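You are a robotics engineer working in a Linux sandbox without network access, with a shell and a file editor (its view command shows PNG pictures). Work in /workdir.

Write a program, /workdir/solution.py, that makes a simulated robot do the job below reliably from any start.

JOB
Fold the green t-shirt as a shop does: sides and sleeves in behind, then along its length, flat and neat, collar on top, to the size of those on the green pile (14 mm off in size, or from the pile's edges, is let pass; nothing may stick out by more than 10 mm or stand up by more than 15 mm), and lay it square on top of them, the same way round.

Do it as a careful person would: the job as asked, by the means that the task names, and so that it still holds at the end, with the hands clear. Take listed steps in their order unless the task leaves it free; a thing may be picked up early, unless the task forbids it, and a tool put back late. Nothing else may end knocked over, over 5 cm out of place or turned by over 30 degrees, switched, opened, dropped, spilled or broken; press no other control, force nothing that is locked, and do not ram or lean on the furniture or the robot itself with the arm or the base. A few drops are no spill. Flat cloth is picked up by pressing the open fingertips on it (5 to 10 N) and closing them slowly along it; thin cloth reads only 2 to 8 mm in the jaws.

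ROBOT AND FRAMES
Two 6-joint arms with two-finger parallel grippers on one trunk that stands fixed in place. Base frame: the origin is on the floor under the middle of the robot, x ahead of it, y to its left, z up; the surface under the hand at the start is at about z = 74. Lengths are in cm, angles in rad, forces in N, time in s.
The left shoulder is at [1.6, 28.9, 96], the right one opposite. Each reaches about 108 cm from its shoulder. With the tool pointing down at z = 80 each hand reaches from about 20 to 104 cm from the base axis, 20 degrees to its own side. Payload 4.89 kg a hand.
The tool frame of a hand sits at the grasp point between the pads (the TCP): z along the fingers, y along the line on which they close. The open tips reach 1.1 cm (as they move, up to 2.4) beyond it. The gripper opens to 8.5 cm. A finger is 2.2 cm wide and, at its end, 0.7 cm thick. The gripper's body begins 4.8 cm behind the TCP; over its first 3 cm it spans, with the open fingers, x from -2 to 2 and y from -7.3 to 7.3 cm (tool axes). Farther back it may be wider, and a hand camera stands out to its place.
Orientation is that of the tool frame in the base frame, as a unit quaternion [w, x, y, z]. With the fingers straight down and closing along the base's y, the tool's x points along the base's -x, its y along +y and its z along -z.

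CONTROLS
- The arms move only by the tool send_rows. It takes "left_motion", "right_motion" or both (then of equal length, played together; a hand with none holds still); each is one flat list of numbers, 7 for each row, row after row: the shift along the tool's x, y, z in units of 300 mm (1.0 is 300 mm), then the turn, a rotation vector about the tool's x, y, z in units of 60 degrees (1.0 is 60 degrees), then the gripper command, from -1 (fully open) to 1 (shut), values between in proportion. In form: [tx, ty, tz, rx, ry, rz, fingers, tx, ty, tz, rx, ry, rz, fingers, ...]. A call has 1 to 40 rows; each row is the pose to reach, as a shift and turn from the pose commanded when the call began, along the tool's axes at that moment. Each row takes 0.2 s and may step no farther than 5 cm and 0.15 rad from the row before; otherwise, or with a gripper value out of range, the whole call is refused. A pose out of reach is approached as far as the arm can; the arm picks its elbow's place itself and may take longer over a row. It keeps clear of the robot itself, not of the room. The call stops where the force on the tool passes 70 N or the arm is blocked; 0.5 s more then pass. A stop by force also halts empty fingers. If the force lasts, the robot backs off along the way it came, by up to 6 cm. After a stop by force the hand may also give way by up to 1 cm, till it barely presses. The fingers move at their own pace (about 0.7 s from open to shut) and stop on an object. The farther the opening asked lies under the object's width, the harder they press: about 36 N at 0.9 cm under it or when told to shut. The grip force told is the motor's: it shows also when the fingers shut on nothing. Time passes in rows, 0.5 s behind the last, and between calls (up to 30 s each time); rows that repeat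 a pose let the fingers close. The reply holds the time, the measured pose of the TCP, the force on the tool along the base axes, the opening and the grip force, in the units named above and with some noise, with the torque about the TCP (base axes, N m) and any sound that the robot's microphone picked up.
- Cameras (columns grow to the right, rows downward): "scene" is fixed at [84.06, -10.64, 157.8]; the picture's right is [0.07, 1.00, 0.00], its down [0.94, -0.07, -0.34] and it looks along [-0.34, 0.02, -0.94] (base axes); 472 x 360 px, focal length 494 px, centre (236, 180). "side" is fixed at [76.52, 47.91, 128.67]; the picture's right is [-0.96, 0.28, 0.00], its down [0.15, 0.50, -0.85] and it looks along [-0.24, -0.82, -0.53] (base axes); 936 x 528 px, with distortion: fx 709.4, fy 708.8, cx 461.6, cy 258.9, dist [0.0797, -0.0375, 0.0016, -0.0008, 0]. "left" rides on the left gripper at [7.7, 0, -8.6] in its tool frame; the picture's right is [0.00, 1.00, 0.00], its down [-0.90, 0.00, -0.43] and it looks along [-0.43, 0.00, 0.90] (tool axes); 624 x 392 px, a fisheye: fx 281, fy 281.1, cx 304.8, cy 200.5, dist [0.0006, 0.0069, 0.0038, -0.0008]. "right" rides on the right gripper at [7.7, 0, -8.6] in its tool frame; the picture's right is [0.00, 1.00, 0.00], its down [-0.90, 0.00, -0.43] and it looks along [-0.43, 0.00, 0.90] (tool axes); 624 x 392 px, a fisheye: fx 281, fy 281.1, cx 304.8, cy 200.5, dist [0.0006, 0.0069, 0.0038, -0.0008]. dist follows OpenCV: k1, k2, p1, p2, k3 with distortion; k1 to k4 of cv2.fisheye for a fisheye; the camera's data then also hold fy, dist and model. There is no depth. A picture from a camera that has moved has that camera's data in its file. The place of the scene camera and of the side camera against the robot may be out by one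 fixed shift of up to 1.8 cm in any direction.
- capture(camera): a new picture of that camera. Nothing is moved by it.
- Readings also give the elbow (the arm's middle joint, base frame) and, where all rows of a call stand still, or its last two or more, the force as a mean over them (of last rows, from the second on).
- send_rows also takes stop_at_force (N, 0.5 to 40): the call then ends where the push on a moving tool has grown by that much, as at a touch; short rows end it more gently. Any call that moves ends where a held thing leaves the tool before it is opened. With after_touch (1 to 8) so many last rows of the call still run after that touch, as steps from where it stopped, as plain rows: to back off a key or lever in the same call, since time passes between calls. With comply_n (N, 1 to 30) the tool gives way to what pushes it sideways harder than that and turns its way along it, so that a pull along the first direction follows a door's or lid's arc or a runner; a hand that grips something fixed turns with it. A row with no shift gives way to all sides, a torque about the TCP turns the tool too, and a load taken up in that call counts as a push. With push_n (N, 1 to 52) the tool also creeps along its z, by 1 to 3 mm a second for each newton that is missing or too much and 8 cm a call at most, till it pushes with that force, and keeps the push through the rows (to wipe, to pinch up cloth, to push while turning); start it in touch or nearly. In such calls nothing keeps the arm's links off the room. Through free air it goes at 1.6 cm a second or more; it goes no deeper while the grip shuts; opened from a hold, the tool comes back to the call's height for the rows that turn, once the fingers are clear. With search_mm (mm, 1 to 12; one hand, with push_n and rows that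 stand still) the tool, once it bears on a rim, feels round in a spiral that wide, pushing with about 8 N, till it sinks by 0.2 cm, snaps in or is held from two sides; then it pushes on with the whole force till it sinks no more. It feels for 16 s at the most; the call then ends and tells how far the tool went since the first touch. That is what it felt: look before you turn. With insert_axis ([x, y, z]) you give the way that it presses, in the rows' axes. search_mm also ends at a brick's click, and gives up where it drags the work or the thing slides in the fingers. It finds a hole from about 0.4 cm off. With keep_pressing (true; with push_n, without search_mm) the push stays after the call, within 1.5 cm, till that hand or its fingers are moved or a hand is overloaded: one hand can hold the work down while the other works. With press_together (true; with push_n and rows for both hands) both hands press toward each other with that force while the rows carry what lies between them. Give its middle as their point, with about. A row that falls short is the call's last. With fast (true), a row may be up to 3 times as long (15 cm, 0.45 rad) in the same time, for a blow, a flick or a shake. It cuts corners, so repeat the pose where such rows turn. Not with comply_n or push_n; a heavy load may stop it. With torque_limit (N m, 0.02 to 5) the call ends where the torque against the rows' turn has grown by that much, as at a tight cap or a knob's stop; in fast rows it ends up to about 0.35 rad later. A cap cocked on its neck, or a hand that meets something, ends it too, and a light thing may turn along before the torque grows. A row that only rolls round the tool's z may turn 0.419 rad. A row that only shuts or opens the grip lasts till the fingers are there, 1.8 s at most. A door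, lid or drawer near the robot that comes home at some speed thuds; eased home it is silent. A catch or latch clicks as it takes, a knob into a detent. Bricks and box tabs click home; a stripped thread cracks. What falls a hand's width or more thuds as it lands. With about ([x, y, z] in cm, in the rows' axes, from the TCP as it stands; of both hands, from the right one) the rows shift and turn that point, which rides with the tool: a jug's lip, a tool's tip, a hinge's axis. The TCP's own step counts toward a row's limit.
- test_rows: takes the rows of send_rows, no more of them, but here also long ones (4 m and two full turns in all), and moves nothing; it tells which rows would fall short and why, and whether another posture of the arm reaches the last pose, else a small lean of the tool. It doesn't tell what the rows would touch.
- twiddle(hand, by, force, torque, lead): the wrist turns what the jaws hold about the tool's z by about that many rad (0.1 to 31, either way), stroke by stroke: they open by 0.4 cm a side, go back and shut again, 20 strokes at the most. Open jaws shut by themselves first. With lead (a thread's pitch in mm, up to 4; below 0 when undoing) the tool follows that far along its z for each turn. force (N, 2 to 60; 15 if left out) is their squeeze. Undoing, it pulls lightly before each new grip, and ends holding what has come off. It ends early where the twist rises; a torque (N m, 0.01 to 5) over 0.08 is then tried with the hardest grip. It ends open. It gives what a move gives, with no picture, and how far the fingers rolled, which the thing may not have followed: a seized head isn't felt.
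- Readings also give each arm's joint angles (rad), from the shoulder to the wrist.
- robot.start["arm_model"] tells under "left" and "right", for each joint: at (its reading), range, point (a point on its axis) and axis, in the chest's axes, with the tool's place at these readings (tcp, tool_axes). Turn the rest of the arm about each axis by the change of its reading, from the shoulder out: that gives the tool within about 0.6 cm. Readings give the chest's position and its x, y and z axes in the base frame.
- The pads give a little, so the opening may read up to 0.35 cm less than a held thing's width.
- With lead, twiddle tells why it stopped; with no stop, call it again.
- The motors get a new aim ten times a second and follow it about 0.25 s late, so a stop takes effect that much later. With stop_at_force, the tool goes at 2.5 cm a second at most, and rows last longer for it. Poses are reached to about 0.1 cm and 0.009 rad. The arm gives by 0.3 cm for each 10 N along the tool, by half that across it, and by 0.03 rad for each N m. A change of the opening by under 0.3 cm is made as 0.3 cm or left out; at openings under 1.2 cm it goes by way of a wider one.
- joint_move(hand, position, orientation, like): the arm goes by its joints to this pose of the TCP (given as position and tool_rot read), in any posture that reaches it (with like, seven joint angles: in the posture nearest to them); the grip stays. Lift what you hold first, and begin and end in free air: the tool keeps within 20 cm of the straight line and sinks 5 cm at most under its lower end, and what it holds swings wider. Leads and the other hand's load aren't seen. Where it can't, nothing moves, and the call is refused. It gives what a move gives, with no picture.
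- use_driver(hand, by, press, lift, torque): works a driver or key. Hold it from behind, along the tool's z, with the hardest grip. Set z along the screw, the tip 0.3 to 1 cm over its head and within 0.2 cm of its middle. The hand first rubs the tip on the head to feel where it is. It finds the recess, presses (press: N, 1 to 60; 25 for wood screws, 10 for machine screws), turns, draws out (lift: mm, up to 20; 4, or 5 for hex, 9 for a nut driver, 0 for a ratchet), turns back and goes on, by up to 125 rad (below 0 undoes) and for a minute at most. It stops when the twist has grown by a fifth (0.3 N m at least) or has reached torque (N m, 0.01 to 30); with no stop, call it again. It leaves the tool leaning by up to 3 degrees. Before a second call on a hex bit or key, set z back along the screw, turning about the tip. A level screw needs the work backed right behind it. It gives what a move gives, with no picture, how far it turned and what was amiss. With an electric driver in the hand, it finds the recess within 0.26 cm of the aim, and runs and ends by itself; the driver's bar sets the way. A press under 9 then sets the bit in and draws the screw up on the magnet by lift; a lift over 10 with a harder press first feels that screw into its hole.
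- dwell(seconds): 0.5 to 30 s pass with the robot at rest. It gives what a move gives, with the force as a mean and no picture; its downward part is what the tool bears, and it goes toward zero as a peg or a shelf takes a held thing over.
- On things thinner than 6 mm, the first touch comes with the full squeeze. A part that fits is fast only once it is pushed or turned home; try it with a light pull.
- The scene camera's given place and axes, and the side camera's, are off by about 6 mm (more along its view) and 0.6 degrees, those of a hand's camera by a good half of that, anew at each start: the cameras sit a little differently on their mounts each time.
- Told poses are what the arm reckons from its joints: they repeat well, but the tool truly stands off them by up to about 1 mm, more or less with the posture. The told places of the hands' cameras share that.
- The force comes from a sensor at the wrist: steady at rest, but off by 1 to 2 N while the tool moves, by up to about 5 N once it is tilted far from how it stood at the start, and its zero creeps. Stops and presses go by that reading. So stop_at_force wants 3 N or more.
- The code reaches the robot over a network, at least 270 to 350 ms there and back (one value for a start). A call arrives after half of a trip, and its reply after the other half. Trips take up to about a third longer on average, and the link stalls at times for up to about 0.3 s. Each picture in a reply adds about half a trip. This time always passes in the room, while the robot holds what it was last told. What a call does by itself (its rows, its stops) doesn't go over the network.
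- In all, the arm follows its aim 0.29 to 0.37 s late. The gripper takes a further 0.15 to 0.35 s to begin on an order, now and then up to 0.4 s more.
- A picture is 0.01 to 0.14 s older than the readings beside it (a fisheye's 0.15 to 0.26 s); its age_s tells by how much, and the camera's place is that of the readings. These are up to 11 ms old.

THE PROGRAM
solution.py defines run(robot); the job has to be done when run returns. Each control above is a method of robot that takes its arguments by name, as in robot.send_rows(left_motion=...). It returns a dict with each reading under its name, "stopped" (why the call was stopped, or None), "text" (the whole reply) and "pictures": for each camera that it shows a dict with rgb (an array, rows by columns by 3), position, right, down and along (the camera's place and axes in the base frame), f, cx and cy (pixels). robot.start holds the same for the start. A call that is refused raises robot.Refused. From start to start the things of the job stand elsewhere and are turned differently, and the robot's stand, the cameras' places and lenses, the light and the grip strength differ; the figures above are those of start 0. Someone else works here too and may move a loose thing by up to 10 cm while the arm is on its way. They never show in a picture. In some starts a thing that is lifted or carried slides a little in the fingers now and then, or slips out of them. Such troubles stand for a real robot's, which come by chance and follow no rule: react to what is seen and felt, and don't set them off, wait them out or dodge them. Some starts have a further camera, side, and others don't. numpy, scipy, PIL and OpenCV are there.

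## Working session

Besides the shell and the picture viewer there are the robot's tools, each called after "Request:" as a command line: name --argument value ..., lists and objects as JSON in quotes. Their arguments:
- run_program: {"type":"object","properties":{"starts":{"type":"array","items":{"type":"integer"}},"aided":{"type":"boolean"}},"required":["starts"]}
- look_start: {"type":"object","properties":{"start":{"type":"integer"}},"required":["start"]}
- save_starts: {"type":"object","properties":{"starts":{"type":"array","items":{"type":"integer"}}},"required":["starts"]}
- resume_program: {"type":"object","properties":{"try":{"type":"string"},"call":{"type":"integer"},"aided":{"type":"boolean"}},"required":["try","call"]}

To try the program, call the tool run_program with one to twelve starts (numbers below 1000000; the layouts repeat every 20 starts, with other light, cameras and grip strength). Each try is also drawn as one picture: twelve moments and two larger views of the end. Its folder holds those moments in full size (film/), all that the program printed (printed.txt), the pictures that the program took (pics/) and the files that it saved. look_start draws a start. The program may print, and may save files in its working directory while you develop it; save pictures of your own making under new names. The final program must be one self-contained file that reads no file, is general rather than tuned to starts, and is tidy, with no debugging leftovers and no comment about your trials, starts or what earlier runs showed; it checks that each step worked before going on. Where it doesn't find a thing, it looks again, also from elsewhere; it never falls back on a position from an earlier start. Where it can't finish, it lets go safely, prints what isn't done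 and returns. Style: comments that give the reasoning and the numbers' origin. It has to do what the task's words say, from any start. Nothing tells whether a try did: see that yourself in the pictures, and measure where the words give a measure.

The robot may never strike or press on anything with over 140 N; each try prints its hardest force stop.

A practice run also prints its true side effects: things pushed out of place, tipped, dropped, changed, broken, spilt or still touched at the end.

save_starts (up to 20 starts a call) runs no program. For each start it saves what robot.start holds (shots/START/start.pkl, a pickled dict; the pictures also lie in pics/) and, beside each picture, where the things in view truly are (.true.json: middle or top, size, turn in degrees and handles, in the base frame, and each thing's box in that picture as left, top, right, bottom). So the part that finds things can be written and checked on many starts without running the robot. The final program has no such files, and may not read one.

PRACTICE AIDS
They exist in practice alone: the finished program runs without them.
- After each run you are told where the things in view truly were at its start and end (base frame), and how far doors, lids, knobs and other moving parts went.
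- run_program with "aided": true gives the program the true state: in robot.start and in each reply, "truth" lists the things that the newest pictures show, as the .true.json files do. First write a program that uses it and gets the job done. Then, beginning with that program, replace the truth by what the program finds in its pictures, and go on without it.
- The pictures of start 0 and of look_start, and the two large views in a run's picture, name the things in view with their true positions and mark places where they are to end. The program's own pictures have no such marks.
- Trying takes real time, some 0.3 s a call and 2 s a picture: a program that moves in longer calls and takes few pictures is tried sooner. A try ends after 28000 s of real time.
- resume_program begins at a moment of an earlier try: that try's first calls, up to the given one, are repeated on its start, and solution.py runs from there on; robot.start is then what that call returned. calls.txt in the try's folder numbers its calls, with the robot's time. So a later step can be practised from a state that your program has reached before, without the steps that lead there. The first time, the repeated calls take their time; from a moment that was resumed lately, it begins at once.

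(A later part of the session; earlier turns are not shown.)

View /workdir/dev/s.png

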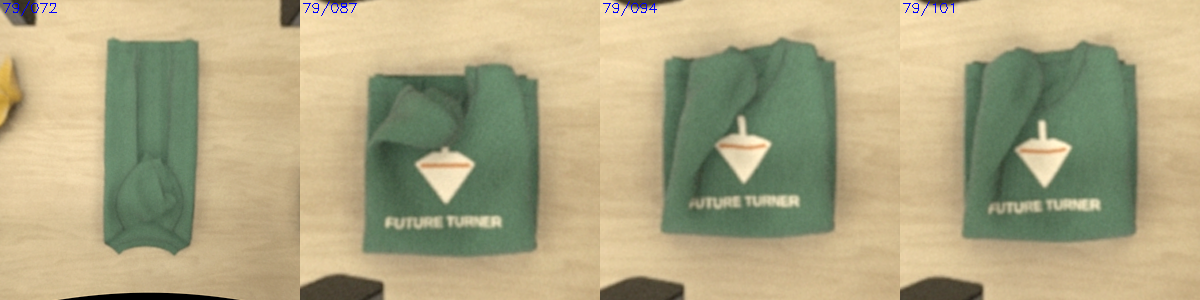

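```bash
cd /workdir; ls; ls dev; wc -l main.py; sed -n 1,420p main.py
```

```text
__pycache__
core.py
dev
main.py
pics
runs
shots
solution.py
start0
__pycache__
both.sh
crop.py
dry.py
end.sh
fake.py
feas.py
fin.py
g.py
kin.py
last.sh
lib.py
m_right.png
m_scene.png
m_side.png
main_046.py
main_048.py
main_050.py
main_056.py
mk.sh
mont.py
o1.py
obs.py
ov.py
pile.pkl
prof.py
s.png
s1.png
sheet.py
strip.py
t1.py
t10.py
t11.py
t12.py
t13.py
t2.py
t3.py
t4.py
t5.py
t6.py
t7.py
t8.py
t9.py
tail_e.py
tail_truth.py
tail_v.py
tail_x.py
tr.py
tv.sh
views.py
x.py
zs.py
924 main.py
"""Fold the green t-shirt as a shop does and lay it square on the pile.

The shirt lies face up, and the sides have to go behind. So the steps are:
  1. turn the shirt over by its shoulders,
  2. fold in each side with its sleeve,
  3. fold the collar end over the hem, which brings the front up again,
  4. slide the packet to the pile's left, in line with it, and draw it up onto the pile,
  5. measure the result and square it up.
All places come from the hands' cameras. Lengths are in cm; angles are in rad unless named otherwise.
"""
from collections import Counter
from contextlib import suppress

import cv2
import numpy as np
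from scipy import ndimage
from scipy.optimize import least_squares
from scipy.spatial import cKDTree
from scipy.spatial.distance import cdist
from scipy.spatial.transform import Rotation

HANDS = ("left", "right")
SIDE = {"left": 1, "right": -1}
UP = np.array([0.0, 0.0, 1.0])
DOWN = np.diag([-1.0, 1.0, -1.0])      # the tool's axes with the fingers down, closing along y
CAMERA = np.array([7.7, 0.0, -8.6])    # the hand camera's place in the tool frame
CAMERA_AXES = ("right", "down", "along")
TABLE = 74.05                          # height of the table top
TIP, OPEN_TIP = 2.38, 1.1              # the shut and the wide-open fingertips lie this far beyond the TCP
OPEN = 8.5
HELD = 0.12                            # cloth reads 0.2 or more in the shut jaws, nothing reads 0


def mirrored(half):
    return np.array(half + [(s, -t) for s, t in half[::-1]], float)


# Outlines as (s, t): s runs toward the collar, t across to the left.
# The open shirt, from the hem: hem corner, armpit, the cuff's two ends, shoulder seam, collar, back of the neck.
SHIRT = mirrored([(0, 13.5), (20.6, 13.5), (19.2, 17.3), (26.3, 21.6), (31.9, 11.7), (34.4, 5.9), (35.7, 4.65),
                  (34.7, 2.6), (34.35, 0.5)])
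# A folded shirt of the pile, from its middle: round from the fold by the left side, the collar and the right side.
FOLDED = np.array([(-8.7, 1.5), (-8.2, 5.6), (-7.55, 6.6), (-5.5, 7.4), (-1, 7.85), (3.8, 7.85), (6.6, 7.3), (7.6, 5.5),
                   (8.45, 4.6), (7.95, 3.2), (7.6, 0.5), (7.7, -1.8), (8.3, -3.5), (7.6, -4.4), (7.5, -5.8), (7, -7.2),
                   (4.5, -7.9), (-0.8, -7.9), (-7, -7.2), (-8.05, -6.2), (-8.8, -2.8)])
WIDTH, LENGTH, PILE_TOP = 16.3, 17.8, 3.95
SHIRT_LENGTH = 35.4                    # from the hem to the collar's tips, as the camera reads it
HALF_HEM, HALF_YOKE = 7.6, 8.1         # where the side folds lie: narrower at the hem, which is to lie hidden below


class Trouble(Exception):
    """A move went wrong; the step may look again and have another go."""


class GiveUp(Exception):
    """The job cannot be finished."""


VERB = 4


def log(*words):
    print(*[np.round(w, 2).tolist() if isinstance(w, (float, np.ndarray)) else w for w in words], flush=True)


# ---------------------------------------------------------------- geometry

def unit(angle):
    return np.array([np.cos(angle), np.sin(angle), 0.0])


def wrap(angle):
    return (angle + np.pi) % (2 * np.pi) - np.pi


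def tip_over(toward, degrees):
    """The turn that leans an upright thing toward a level direction."""
    return Rotation.from_rotvec(np.cross(UP, toward) * np.radians(degrees)).as_matrix()


def tool(yaw, toward=UP, degrees=0.0):
    """Fingers down and closing square to the direction yaw, then the wrist leaned toward a level direction."""
    return tip_over(toward, degrees) @ Rotation.from_rotvec(yaw * UP).as_matrix() @ DOWN


class Frame:
    """Axes on the table: s along the direction yaw, t to its left, z up from the table top."""

    def __init__(self, x, y, yaw):
        self.origin, self.yaw = np.array([x, y, TABLE]), wrap(yaw)
        self.along, self.across = unit(yaw), unit(yaw + np.pi / 2)
        self.axes = np.array([self.along[:2], self.across[:2]])

    def __call__(self, s, t, z=0.0):
        return self.origin + s * self.along + t * self.across + z * UP

    def local(self, points):
        return (np.asarray(points)[..., :2] - self.origin[:2]) @ self.axes.T

    def world(self, st):
        return self.origin[:2] + np.asarray(st) @ self.axes

    def moved(self, s, t, turn=0.0):
        return Frame(*self.world([s, t]), self.yaw + turn)

    def __repr__(self):
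        return f"({self.origin[0]:.2f}, {self.origin[1]:.2f}, {np.degrees(self.yaw):.1f} deg)"


def dense(polygon, gap=0.1):
    sides = zip(polygon, np.roll(polygon, -1, 0))
    return np.vstack([np.linspace(p, q, int(np.linalg.norm(q - p) / gap) + 1, endpoint=False) for p, q in sides])


# ---------------------------------------------------------------- the arms

class ArmModel:
    """One arm's joints, and its links as chains of balls: the robot itself doesn't keep the two hands apart."""

    def __init__(self, model, chest):
        self.moving = [i for i, (low, high) in enumerate(model["range"]) if high > low]
        self.home, self.range, points, axes = (np.array(model[key], float)[self.moving] for key in ("at", "range", "point", "axis"))
        self.points, self.axes = points + chest, axes / np.linalg.norm(axes, axis=1)[:, None]
        self.rot = Rotation.from_matrix(np.array(model["tool_axes"]).T).as_matrix()
        self.tip = np.array(model["tcp"]) + chest + TIP * self.rot[:, 2]

    def forward(self, angles):
        """The fingertips' place, the tool's axes, and each joint's point and axis."""
        rot, shift, points, axes = np.eye(3), np.zeros(3), [], []
        turns = Rotation.from_rotvec(self.axes * (angles - self.home)[:, None]).as_matrix()
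        for point, axis, turn in zip(self.points, self.axes, turns):
            points.append(rot @ point + shift)
            axes.append(rot @ axis)
            shift, rot = rot @ (point - turn @ point) + shift, rot @ turn
        return rot @ self.tip + shift, rot @ self.rot, np.array(points), np.array(axes)

    def solve(self, tip, rot, angles):
        """The joint angles for a pose, by damped least squares, and the error left (a rad counts as 20 cm)."""
        for _ in range(40):
            now, now_rot, points, axes = self.forward(angles)
            error = np.r_[tip - now, 20 * Rotation.from_matrix(rot @ now_rot.T).as_rotvec()]
            if np.linalg.norm(error) < 0.05:
                break
            jacobian = np.vstack([np.cross(axes, now - points).T, 20 * axes.T])
            step = jacobian.T @ np.linalg.solve(jacobian @ jacobian.T + 0.5 * np.eye(6), error)
            angles = np.clip(angles + step * min(1, 0.25 / np.abs(step).max()), *self.range.T)
        return angles, np.linalg.norm(error)

    def balls(self, angles, jaw):
        """Rows of x, y, z and radius. The sizes are those of the links, housings, gripper and camera, rounded up."""
        tip, rot, (_, shoulder, elbow, wrist1, wrist2, _), _ = self.forward(angles)

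        def hand(x, y, back):
            return tip + rot @ [x, y, -back]

        def housing(p, q):
            return p + 1.8 * (p - q) / np.linalg.norm(p - q), q, 4.3

        links = [(shoulder, elbow + wrist2 - wrist1, 6.0), (elbow, wrist1, 4.3), housing(wrist1, wrist2),
                 housing(wrist2, hand(0, 0, 26.6)), (hand(0, 0, 28.4), hand(0, 0, 11), 4.3),
                 (hand(0, -4.2 - jaw / 8, 10), hand(0, 4.2 + jaw / 8, 10), 2.2), (hand(-3.5, 0, 15), hand(8, 0, 12.5), 2.2)]
        links += [(hand(0, side * (jaw / 2 + 0.4), 1.2), hand(0, side * (jaw / 2 + 2), 7), 1.2) for side in (-1, 1)]
        chains = [(np.linspace(p, q, int(np.linalg.norm(q - p) / (0.6 * r)) + 2), r) for p, q, r in links]
        return np.vstack([np.c_[chain, np.full(len(chain), r)] for chain, r in chains])


class Arms:
    """Moves given as poses (fingertips' place, tool axes, jaw opening) in the base frame.

    A way point is a dict of a pose for each hand that moves; under "rows" it may ask for a least number of rows.
    """

    def __init__(self, robot):
        self.robot, self.reply = robot, robot.start
        chest = np.array(robot.start["chest position"])
        self.models = {h: ArmModel(robot.start["arm_model"][h], chest) for h in HANDS}
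        self.pose = {h: (*self.measured(h), self.opening(h)) for h in HANDS}
        self.camera_error = {h: np.zeros(6) for h in HANDS}

    def measured(self, hand):
        w, x, y, z = self.reply[hand + "_tool_rot"]
        rot = Rotation.from_quat([x, y, z, w]).as_matrix()
        return np.array(self.reply[hand + "_position"]) + TIP * rot[:, 2], rot

    def opening(self, hand):
        return self.reply[hand + "_width"]

    def paths(self, ways, step):
        """Each hand's pose for every row: at most step cm and 0.14 rad apart, within the limits of send_rows."""
        now = {h: self.pose[h] for h in HANDS if h in ways[0]}
        paths = {h: [] for h in now}
        for way in ways:
            spin = {h: Rotation.from_matrix(now[h][1].T @ way[h][1]).as_rotvec() for h in now}
            rows = max(max(np.linalg.norm(way[h][0] - now[h][0]) / step, np.linalg.norm(spin[h]) / 0.14) for h in now)
            rows = max(int(np.ceil(rows - 1e-6)), way.get("rows", 1))
            for h, (tip, rot, jaw) in now.items():
                paths[h] += [(tip + f * (way[h][0] - tip), rot @ Rotation.from_rotvec(f * spin[h]).as_matrix(),
                              jaw + f * (way[h][2] - jaw)) for f in np.arange(1, rows + 1) / rows]
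                now[h] = paths[h][-1]
        return paths

    def rehearse(self, paths):
        """The least gap between the two arms along these paths, and the most by which a pose is out of reach."""
        angles = {h: np.array(self.reply[h + "_joint angles"])[self.models[h].moving] for h in HANDS}
        balls = {h: self.models[h].balls(angles[h], self.pose[h][2]) for h in HANDS}
        gap, miss = np.inf, 0.0
        for poses in zip(*paths.values()):
            for h, (tip, rot, jaw) in zip(paths, poses):
                angles[h], error = self.models[h].solve(tip, rot, angles[h])
                balls[h], miss = self.models[h].balls(angles[h], jaw), max(miss, error)
            a, b = balls.values()
            gap = min(gap, (cdist(a[:, :3], b[:, :3]) - a[:, 3:] - b[:, 3]).min())
        return gap, miss

    def rows(self, hand, path):
        tip0, rot0, _ = self.pose[hand]
        rows = [np.r_[rot0.T @ (tip - tip0 - TIP * (rot - rot0)[:, 2]) / 30,
                      Rotation.from_matrix(rot0.T @ rot).as_rotvec() / (np.pi / 3),
                      np.clip(1 - 2 * jaw / OPEN, -1, 1)] for tip, rot, jaw in path]
        return np.ravel(rows).tolist()

    def move(self, *ways, step=4.5, **options):
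        paths = self.paths(ways, step)
        gap, miss = self.rehearse(paths)
        if gap < 0.3 or miss > 0.5:
            raise Trouble("the arms would meet" if gap < 0.3 else "a pose is out of reach")
        for first in range(0, len(next(iter(paths.values()))), 40):
            self.send({h: path[first:first + 40] for h, path in paths.items()}, options)

    def send(self, paths, options, again=2):
        self.reply = self.robot.send_rows(**{h + "_motion": self.rows(h, path) for h, path in paths.items()}, **options)
        pushing = "push_n" in options
        short = not pushing and any(np.linalg.norm(self.measured(h)[0] - path[-1][0]) > 1.5 for h, path in paths.items())
        failed = self.reply["stopped"] or (short and "an arm fell short of its pose")
        for h, path in paths.items():
            self.pose[h] = path[-1]
            if failed or pushing:
                # A pushing arm stands above the pose it is told, by 0.03 cm for each newton and a little more.
                tip, rot = self.measured(h)
                self.pose[h] = (tip - 0.05 * options.get("push_n", 0) * UP, rot, path[-1][2])
        if failed and "left the tool" in failed and again:
            # Open fingers that lift off cloth are stopped as if they had lost it. And where cloth has slipped from one
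            # hand, the other still has to lay it down. So the path is finished, and the step checks the jaws afterward.
            reached = np.argmin(sum(np.linalg.norm([tip - self.pose[h][0] for tip, _, _ in paths[h]], axis=1) for h in paths))
            rest = self.paths([dict(zip(paths, poses)) for poses in list(zip(*paths.values()))[reached:]], 4.5)
            self.send({h: path[:40] for h, path in rest.items()}, options, again - 1)
        elif failed:
            raise Trouble(failed)

    def travel(self, goals):
        """Through free air to these poses: together, or one hand after the other where that leaves more room."""
        now = {h: self.pose[h] for h in goals}
        plans = [[goals]] + [[{**now, h: goals[h]}, goals] for h in goals if len(goals) > 1]
        best, room = plans[0], -np.inf
        for plan in plans:
            gap = self.rehearse(self.paths(plan, 4.5))[0]
            if gap > room + 0.5:
                best, room = plan, gap
            if room > 4:
                break
        self.move(*best)

    def picture(self, hand):
        return corrected({**self.capture(hand), "jaw": self.opening(hand)}, self.camera_error[hand])

    def capture(self, hand):
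        return self.robot.capture(camera=hand)["pictures"][hand]


def resting(hand):
    return np.array([48.0, 28.0 * SIDE[hand], TABLE + 28]), DOWN, OPEN


def fingertips(place, yaw, toward=UP, lean=0.0):
    """The pose that sets the wide-open fingertips on a place. Leaned, they touch with an edge, 1.1 cm off their middle."""
    rot = tool(yaw, toward, lean)
    return place - rot @ [-1.1 * np.sign(round(rot[2, 0], 3)), 0, OPEN_TIP - TIP], rot, OPEN


def rest(arms):
    arms.travel({h: resting(h) for h in HANDS})


def withdraw(arms):
    """From wherever a step broke off: opens the jaws a little, lifts the hands out of the cloth and takes them back."""
    def raised(hand, by):
        tip, rot, jaw = arms.pose[hand]
        return np.r_[tip[:2], max(tip[2], min(tip[2] + by, TABLE + 20))], rot, max(jaw, 2.2)

    for by in (0, 12):
        with suppress(Trouble):
            arms.move({**{h: raised(h, by) for h in HANDS}, "rows": 4}, step=2.5)
    with suppress(Trouble):
        rest(arms)


def look_from(arms, eye, rot):
    """A picture by the right hand's camera from this place, with the left arm out of the way."""
    arms.travel({"left": resting("left"), "right": (eye - rot @ CAMERA + TIP * rot[:, 2], rot, OPEN)})
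    arms.move({"right": arms.pose["right"], "rows": 2})    # a picture is up to 0.26 s old
    return arms.picture("right")


def look_wide(arms, place, height=45):
    """With the tool upright the camera sees from 14 degrees behind it to the fingertips, 38 degrees ahead."""
    return look_from(arms, np.array([place[0] - 0.25 * height, place[1], TABLE + height]), DOWN)


def look_down(arms, place, z):
    """Straight down on something z high. The wrist is to the camera's left, which keeps the arm off the wall."""
    return look_from(arms, np.array([place[0], place[1], TABLE + z + 33]), tool(np.pi / 2, unit(np.pi / 2), 25.5))


# ---------------------------------------------------------------- seeing

def corrected(pic, error):
    """The picture with its camera shifted and turned by six numbers, taken along the camera's own axes."""
    axes = np.array([pic[key] for key in CAMERA_AXES])
    turned = Rotation.from_rotvec(error[3:]).as_matrix() @ axes
    return {**pic, "position": pic["position"] + error[:3] @ axes, **dict(zip(CAMERA_AXES, turned))}


def project(pic, points):
    """Where points appear in a hand's fisheye picture, and whether they are in view and clear of the fingers."""
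    x, y, z = ((points - pic["position"]) @ pic[key] for key in CAMERA_AXES)
    r = np.hypot(x, y) + 1e-9
    angle = np.arctan2(r, z)
    bent = angle * np.polyval(list(pic["dist"])[::-1] + [1], angle ** 2)
    u, v = pic["cx"] + pic["f"] * bent * x / r, pic["cy"] + pic["fy"] * bent * y / r
    rows, cols = pic["rgb"].shape[:2]
    seen = (angle < 1.02) & (u > 1) & (u < cols - 2) & (v > 1) & (v < rows - 2)    # the lens's circle ends at 1.05 rad
    # Follow each ray to the fingers' front, middle and back; they widen from the tips toward the palm.
    tool_x, tool_z = -0.90 * y - 0.43 * z, -0.43 * y + 0.90 * z
    for face in (1.6, 0.0, -1.6):
        k = (face - CAMERA[0]) / np.minimum(tool_x, -1e-6)
        back = (OPEN_TIP if pic["jaw"] > 8 else TIP) + 0.5 - (CAMERA[2] + k * tool_z)
        out = np.abs(k * x) - pic["jaw"] / 2
        seen &= ~((back > 0) & ((out > -0.6) | (back > 4.5)) & (out < 1.8 + 0.7 * back))
    return u.astype(np.float32), v.astype(np.float32), seen


class TopView:
    """Pictures laid onto the level plane z above the table, each cell from the nearest camera, and sorted by colour."""

    def __init__(self, pics, middle, half, z, cell=0.1):
        self.middle, self.half, self.z, self.cell = middle, half, z, cell
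        self.xy = np.stack(np.meshgrid(*(middle[i] + np.arange(-half[i], half[i], cell) for i in (0, 1)), indexing="ij"), -1)
        points = np.dstack([self.xy, np.full(self.xy.shape[:2], TABLE + z)])
        self.rgb, self.slant = np.zeros(points.shape, np.float32), np.full(points.shape[:2], np.inf)
        for pic in pics:
            u, v, seen = project(pic, points)
            slant = np.linalg.norm(self.xy - pic["position"][:2], axis=-1) / (pic["position"][2] - TABLE - z)
            use = seen & (slant < self.slant)
            smooth = cv2.GaussianBlur(pic["rgb"].astype(np.float32), (0, 0), 0.7)
            self.rgb[use], self.slant[use] = cv2.remap(smooth, u, v, cv2.INTER_LINEAR)[use], slant[use]
        self.seen = np.isfinite(self.slant)
        # Colours are taken against the wood's, as the brightest part of the view, so light and colour cast drop out.
        # Then log(G/R) is 0.4 for the cloth; log(G/B) is about 0 for it, less for the robot and more for yellow things.
        logs = np.log(self.rgb + 4)
        wood = np.median(logs[self.seen & (logs[..., 0] >= np.percentile(logs[..., 0][self.seen], 65))], axis=0)
        red, green, blue = np.moveaxis(logs - wood, -1, 0)
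        cloth = self.seen & (green - red > 0.18) & (green - blue > -0.25) & (green > -2.1)
        filled = ndimage.binary_fill_holes(ndimage.binary_opening(cloth, iterations=self.cells(0.2)))
        self.green = ndimage.binary_dilation(filled)    # blur with the brighter wood takes about a cell off the rim
        self.print = filled & ~cloth & (red > -0.4)
        self.table = self.seen & ~self.green & (np.abs(green - red) < 0.1) & (np.abs(red - blue) < 0.2) & (green > -1.0)

    def cells(self, length):
        return max(1, round(length / self.cell))

    def area(self, mask):
        return mask.sum() * self.cell ** 2

    def within(self, frame, polygon, margin=0.0):
        """The cells in a polygon or up to margin outside it."""
        mask = np.zeros(self.seen.shape, np.uint8)
        cv2.fillPoly(mask, [np.round((frame.world(polygon) - self.xy[0, 0]) / self.cell).astype(np.int32)[:, ::-1].copy()], 1)
        return ndimage.distance_transform_edt(mask == 0) * self.cell <= margin

    def patch(self, place, barred=False):
        """The green patch that has most of itself within 10 cm of a place."""
        labels, _ = ndimage.label(self.green & ~np.asarray(barred))
        near = labels[(np.linalg.norm(self.xy - place[:2], axis=-1) < 10) & (labels > 0)]
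        if len(near) * self.cell ** 2 < 20:
            raise Trouble("no cloth is seen where it was expected")
        return labels == np.bincount(near).argmax()

    def rim(self, mask):
        """Points along a patch's border where that is against the table, and not against the robot or the unseen."""
        border = (mask & ndimage.binary_dilation(~self.green)) | (~self.green & ndimage.binary_dilation(mask))
        return self.xy[border & ndimage.binary_dilation(self.table, iterations=self.cells(0.8))
                       & ndimage.binary_erosion(self.seen, iterations=self.cells(0.4))]

    def match(self, mask, polygon):
        """The frame in which a polygon covers most of a mask and has least of it in a band of 2 cm around it."""
        grid, reach = 0.5, int((np.linalg.norm(polygon - polygon.mean(0), axis=1).max() + 3) / 0.5)
        small = cv2.resize(mask.astype(np.float32), None, fx=self.cell / grid, fy=self.cell / grid, interpolation=cv2.INTER_AREA)
        small, best = np.pad(small, reach), (-np.inf, None)
        for yaw in np.radians(np.arange(0, 360, 6)):
            corners = Frame(0, 0, yaw).world(polygon - polygon.mean(0)) / grid + reach
            shape = cv2.fillPoly(np.zeros((2 * reach + 1,) * 2, np.float32), [np.round(corners).astype(np.int32)[:, ::-1].copy()], 1)
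            score = cv2.matchTemplate(small, 2 * shape - cv2.dilate(shape, np.ones((9, 9))), cv2.TM_CCORR)
            if score.max() > best[0]:
                place = self.xy[0, 0] + grid * np.array(np.unravel_index(score.argmax(), score.shape))
                best = score.max(), Frame(*place, yaw).moved(*-polygon.mean(0))
        return best[1]


def gauge(polygon, cell=0.05):
    """A function that tells how far points lie outside a polygon; inside it is below zero."""
    low, high = polygon.min(0) - 6, polygon.max(0) + 6
    inside = np.zeros(((high - low) / cell).astype(int), np.uint8)
    cv2.fillPoly(inside, [np.round((polygon - low) / cell).astype(np.int32)[:, ::-1].copy()], 1)
    outward, inward = (cv2.distanceTransform(side, cv2.DIST_L2, cv2.DIST_MASK_PRECISE) for side in (1 - inside, inside))
    field = cv2.GaussianBlur((outward - inward).astype(float), (0, 0), 1.5) * cell
    return lambda st: ndimage.map_coordinates(field, ((st - low) / cell).T, order=1, mode="nearest")


def fit(rim, polygon, guess):
    """The frame that lays a polygon best on border points, and how far each point then lies from it."""
```

```bash
cd /workdir; cat dev/tail_e.py; cat dev/mk.sh; cat dev/feas.py; cat dev/fake.py
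```

```text
def slab2(arms, tag, cam="left"):
    r = arms.robot.capture(camera=cam)
    out = {}
    for t in r.get("truth", []):
        if t["name"].startswith("folded"): out[round(t["centre"][2])] = (np.round(PILE.local(t["centre"]), 1).tolist(), t.get("yaw"))
        if t["name"] == "green t-shirt": out["c"] = np.round(np.c_[PILE.local(np.array(t["own_corners"])), np.array(t["own_corners"])[:, 2] - TABLE], 1).tolist()
    print(tag, out.get(77), arms.opening("right"), out.get("c"), flush=True)
PILE = Frame(45.51, -32.74, np.radians(-1.2))
PACK = Frame(64.82, 0.70, np.radians(-1.5))
def shots(arms, tag):
    arms.robot.capture(camera="side"); slab2(arms, tag, "scene")
def run(robot):
    arms = Arms(robot)
    arms.camera_error["right"] = np.r_[-0.11, -0.02, 0.49, np.radians([-0.07, -0.52, -0.28])]
    hold = 15.26 / 2 - 2.9
    def at(frame, t, z, lean, jaw=0.0):
        return frame(0.35, t, z), tool(frame.yaw, frame.across, lean), jaw
    def both(frame, r, l):
        return {"right": at(frame, *r), "left": at(frame, *l)}
    pinch(arms, [], {h: (PACK(0.35, SIDE[h] * hold), SIDE[h] * PACK.across, tool(PACK.yaw, PACK.across, 12 * SIDE[h])) for h in HANDS}, 4.2, force=6, top=0.7)
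    print(arms.opening("left")); shots(arms, "pinched")
    arms.move(both(PACK, (-4.6, 5, -10), (4.4, 2.5, 25)), both(PACK, (-3, 13.5, 5), (4.4, 8.3, 48)), step=1.5)
    print(arms.opening("left")); shots(arms, "lifted")
    arms.move(both(PILE.moved(0, 12), (-3, 13.5, 5), (4.4, 8.3, 48)), step=2.5)
    shots(arms, "beside")
    arms.move(both(PILE.moved(0, 4), (-3, 13, 10), (4.4, 7.8, 50)), both(PILE.moved(0, 1.5), (-2.8, 11.2, 14), (4.4, 5.8, 52)), step=1.5)
    shots(arms, "over")
    arms.move({"left": at(PILE, 6.2, 6.2, 52, 2.2), "rows": 2}, {"left": at(PILE, 6.2, 6.2, 52, 2.2), "rows": 2}, {"left": at(PILE, 9.5, 8, 48, 2.2)}, {"left": at(PILE, 20, 18, 30, 2.2)}, step=2.5)
    shots(arms, "left off")
    end = -hold - 0.35
    arms.move({"right": at(PILE, -3.3, 9.5, 25)}, {"right": at(PILE, end + 0.4, PILE_TOP + 3, 28)}, {"right": at(PILE, end, PILE_TOP + 1.2, 28)}, step=1)
    arms.move({"right": at(PILE, end - 1, PILE_TOP + 2, 28, 4), "rows": 4}, {"right": at(PILE, end - 1, PILE_TOP + 2, 28, 4), "rows": 2},
              {"right": at(PILE, end - 1.3, PILE_TOP + 6, 28, 4)}, {"right": at(PILE, end + 2, PILE_TOP + 14, 28, 4)}, step=2.5)
    shots(arms, "end")
    see_packet(arms, PILE, PILE_TOP + 1.3)
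    pat(arms, PILE, PILE_TOP, WALL_LEAN)
    see_packet(arms, PILE, PILE_TOP + 1.1)
#!/bin/bash
# mk.sh tail...: solution.py = main.py + dev tails
cd /workdir; cat main.py > solution.py; for t in "$@"; do cat dev/tail_$t.py >> solution.py; done
import sys,pickle,json,glob; sys.path.insert(0,'.')
from main import *
def setup(L):
    class R: start=pickle.load(open(f'shots/{L}/start.pkl','rb'))
    A=sum((json.load(open(f))['things'] for f in glob.glob(f'shots/{L}/pics/*.true.json')),[])
    T=max((t for t in A if t['name'].startswith('folded')),key=lambda t:t['centre'][2]); P=Frame(*T['centre'][:2],np.radians(T['yaw']+90))
    return Arms(R),P
def go(arms,ways):
    worst=0; gap=99
    for w in ways:
        ps=arms.paths([w],4.5); arms.reply=dict(arms.reply)
        for h in ps:
            m=arms.models[h]; ang=np.array(arms.reply[h+"_joint angles"]); a=ang[m.moving]
            for tip,rot,j in ps[h]: a,e=m.solve(tip,rot,a)
            ang[m.moving]=a; arms.reply[h+"_joint angles"]=ang; arms.pose[h]=w[h]
    return e
def state(arms):
    B={};E=0;el={}
    for h in HANDS:
        m=arms.models[h]; a=np.array(arms.reply[h+"_joint angles"])[m.moving]; B[h]=m.balls(a,arms.pose[h][2]); t,r,pts,_=m.forward(a)
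        E=max(E,np.linalg.norm(t-arms.pose[h][0])+20*Rotation.from_matrix(r@arms.pose[h][1].T).magnitude()); el[h]=a[2]
    a,b=B.values(); big=a[a[:,3]>2]; far=b[b[:,0]>25]
    return (cdist(a[:,:3],b[:,:3])-a[:,3:]-b[:,3]).min(),E,el['left'],(big[:,2]-big[:,3]).min()-TABLE,(far[:,1]-far[:,3]).min()
if __name__=='__main__':
  for L in range(20):
    out=[]
    for (tl,lean,az,tr,zr,lr) in ((5.5,45,0,-1.5,11.5,15),(5.5,65,0,-4,6,27),(5.5,55,30,-1.5,11.5,15),(9,45,0,2,11.5,10),(9,50,30,2,11.5,10)):
        arms,P=setup(L); d=unit(P.yaw+np.pi/2+np.radians(az))
        go(arms,[{'left':resting('left'),'right':resting('right')},{'left':(P(0,28,3),tool(P.yaw,P.across,15),0),'right':(P(0,18,3),tool(P.yaw,P.across,-15),0)},
          {'left':(P(0.35,tl,5.5),tool(P.yaw,d,lean),0),'right':(P(0.35,tr,zr),tool(P.yaw,P.across,lr),0)}])
        g,e,el,zb,ym=state(arms); out.append('g%4.1f %s z%4.1f'%(g,'el%.2f'%el if e<0.3 else 'X%5.1f'%e,zb))
    print('%2d'%L,' | '.join(out))
# a robot with a make-believe world: follows rows by IK, draws flat polygons; the steps are assumed to work
import sys,pickle,json,time,glob; sys.path.insert(0,'/workdir')
import solution as M, numpy as np, cv2
from solution import *
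class Fake:
    class Refused(Exception): pass
    def __init__(s,start):
        s.start=pickle.load(open(f'/workdir/shots/{start}/start.pkl','rb'))
        T=sum((json.load(open(f))['things'] for f in sorted(glob.glob(f'/workdir/shots/{start}/pics/*.true.json'))),[])
        sh=[t for t in T if t['name']=='green t-shirt'][0]; oc=np.array(sh['own_corners']); o=(oc[0]+oc[1])/2; d=np.array(sh['neck'])-o
        p=max((t for t in T if t['name'].startswith('folded')),key=lambda t:t['centre'][2]); s.pile=Frame(*p['centre'][:2],np.radians(p['yaw']+90))
        du=[t for t in T if t['name']=='duster'][0]; s.duster=cv2.convexHull(np.array(du['corners']+du['own_corners'],np.float32)[:,:2].copy())[:,0]
        s.shirt=(Frame(*o[:2],np.arctan2(d[1],d[0])),SHIRT,0.2,(24,0))
        s.M={h:ArmModel(s.start['arm_model'][h],np.array([0,0,96.])) for h in HANDS}
        s.q={h:s.M[h].home.copy() for h in HANDS}; s.pose={h:s.M[h].forward(s.q[h])[:2] for h in HANDS}; s.jaw={h:8.5 for h in HANDS}; s.t=0; s.worst=[99,99,99,0]; s.n=0
        s.cam=s.start['pictures']['right']; s.start.update(s.reply())
    def reply(s):
        r={'stopped':None,'text':'','time_s':s.t}
        for h in HANDS:
            p,R=s.pose[h]; x,y,z,w=Rotation.from_matrix(R).as_quat()
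            q=list(s.q[h]); q.insert(2,0.)
            r.update({h+'_position':list(p-TIP*R[:,2]),h+'_tool_rot':[w,x,y,z],h+'_width':max(0.75,s.jaw[h]),h+'_wrist_force':[0,0,0],h+'_finger_force':0,h+'_joint angles':q})
        return r
    def send_rows(s,**k):
        rows={h:np.reshape(k[h+'_motion'],(-1,7)) for h in HANDS if h+'_motion' in k}; p0=dict(s.pose); s.n+=1
        for r in rows.values():
            assert 1<=len(r)<=40; r0=np.vstack([np.zeros(7),r]); assert np.linalg.norm(np.diff(r0[:,:3],axis=0),axis=1).max()*30<=5,'step'
            Q=Rotation.from_rotvec(r0[:,3:6]*np.pi/3); assert (Q[:-1].inv()*Q[1:]).magnitude().max()<=0.15,'turn'
        for i in range(len(next(iter(rows.values())))):
            e=0
            for h,r in rows.items():
                p,R=p0[h]; R1=R@Rotation.from_rotvec(r[i,3:6]*np.pi/3).as_matrix(); p1=p-TIP*R[:,2]+R@r[i,:3]*30+TIP*R1[:,2]
                s.pose[h]=(p1,R1); s.jaw[h]=(1-r[i,6])*4.25; s.q[h],err=s.M[h].solve(p1,R1,s.q[h]); e=max(e,err)
            a,b=[s.M[h].balls(s.q[h],s.jaw[h]) for h in HANDS]; A=np.vstack([a,b]); big=A[A[:,3]>2]; far=A[A[:,0]>15]
            s.worst=[min(s.worst[0],(cdist(a[:,:3],b[:,:3])-a[:,3:]-b[:,3]).min()),min(s.worst[1],(big[:,2]-big[:,3]).min()-TABLE),min(s.worst[2],(far[:,1]-far[:,3]).min()),max(s.worst[3],e)]; s.t+=.2
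            s.note(far,e)
        s.t+=0.9
        return s.reply()
    def note(s,far,e):
        f=sys._getframe(); names=[]
        while f: names.append(f.f_code.co_name); f=f.f_back
        nm=[n for n in names if n in ('lay_down','carry_to_pile','pat','stroke_collar','see_folded','survey','withdraw','see_shirt','turn_over','fold_side','fold_length','repick')]
        ext=s.pile.world(np.array([(a*8.9,b*8.15) for a in(1,-1) for b in(1,-1)]))[:,1].min()
        s.ext=ext; k=nm[0] if nm else '?'; s.out=getattr(s,'out',{}); s.out[k]=max(s.out.get(k,-99),ext-(far[:,1]-far[:,3]).min())
    def capture(s,camera):
        if camera=='side': return {}
        p,R=s.pose[camera]; c=dict(s.cam); c['position']=p-TIP*R[:,2]+R@CAMERA
        for k,v in zip(CAMERA_AXES,([0,1,0],[-.903,0,-.43],[-.43,0,.903])): c[k]=R@v
        H,W=c['rgb'].shape[:2]; u,v=np.meshgrid(np.arange(W),np.arange(H)); x,y=(u-c['cx'])/c['f'],(v-c['cy'])/c['fy']; r=np.hypot(x,y)+1e-9; a=r
        for _ in range(4): a=r/np.polyval(list(c['dist'])[::-1]+[1],a**2)
        d=(np.sin(a)*x/r)[...,None]*c['right']+(np.sin(a)*y/r)[...,None]*c['down']+np.cos(a)[...,None]*c['along']
        im=np.zeros((H,W,3),np.uint8); im[:]=(205,180,140); sq=np.array([(2,2),(2,-2),(-2,-2),(-2,2)]); fr,poly,z,mark=s.shirt
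        L=[(s.duster,1.5,(220,190,60)),(s.pile.world(FOLDED),3.2,(85,120,85)),(s.pile.world(sq+[-2.8,0]),3.2,(230,220,200)),(fr.world(poly),z,(85,120,85))]
        if mark: L.append((fr.world(sq+mark),z,(230,220,200)))
        for P,z,col in L:
            xy=c['position'][:2]+d[...,:2]*((TABLE+z-c['position'][2])/np.minimum(d[...,2:],-1e-3))
            m=np.zeros((2400,2400),np.uint8); cv2.fillPoly(m,[np.round((np.asarray(P)+[0,60])*20).astype(np.int32)],1); m=cv2.erode(m,np.ones((5,5)))
            im[cv2.remap(m,(xy[...,0]*20).astype(np.float32),((xy[...,1]+60)*20).astype(np.float32),cv2.INTER_NEAREST)>0]=col
        c['rgb']=im; return {'pictures':{camera:c}}
def hook(name,after):
    f=getattr(M,name,None)
    if not f: return
    def g(arms,*a,**k):
        out=f(arms,*a,**k); after(arms.robot,out,*a); return out
    g.__name__=name; setattr(M,name,g)
PK=np.array([(-8.9,8),(6.6,8),(8.9,4.65),(7.5,0),(8.9,-4.65),(6.6,-8),(-8.9,-8)])
hook('turn_over',lambda r,o,sh,place,*a:setattr(r,'shirt',(place,SHIRT,0.2,None)))
hook('fold_side',lambda r,o,sh,side,*a:setattr(r,'shirt',(r.shirt[0],outline(1 if side>0 else 2),0.4,None)))
hook('fold_length',lambda r,o,*a:setattr(r,'shirt',(r.shirt[0].moved(6.5,0,np.pi),PK*[0.9,1],1.5,(-2.8,0))))
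hook('stroke_collar',lambda r,o,*a:setattr(r,'shirt',(r.shirt[0],PK,*r.shirt[2:])))
hook('slide',lambda r,o,a,b:setattr(r,'shirt',(b,*r.shirt[1:])))
hook('lay_down',lambda r,o,fr,z:setattr(r,'shirt',(fr.moved(0.3,-0.3,0.02),PK,1.3+z,(-2.8,0))))
def one(i):
    import io,contextlib,traceback
    r=Fake(i); t=time.process_time(); o=io.StringIO()
    with contextlib.redirect_stdout(o):
        try: M.run(r)
        except Exception: print(traceback.format_exc()[-700:])
    L=o.getvalue().strip().split('\n'); L[-1]=' '.join('%s %.1f'%(k[:7],v) for k,v in r.out.items() if v+(-57-r.ext if r.ext>-52.05 else -67-r.ext)>-3.5)+' '+(L[-1] if not L[-1].startswith('  ') else '')
    return '%d calls %d t %.0f cpu %.0f gap %.1f table %.1f ymin %.1f ik %.2f | '%(i,r.n,r.t,time.process_time()-t,*r.worst)+('\n'.join(L) if len(sys.argv)==2 or 'Error' in L[-1] or 'Trouble' in L[-1] else str({x for x in L if 'Broke' in x or 'moved' in x} or '')+L[-1])
if __name__=='__main__':
    import multiprocessing as mp
    for x in mp.Pool().imap(one,[int(a) for a in sys.argv[1:]] or range(20)): print(x,flush=True)
```

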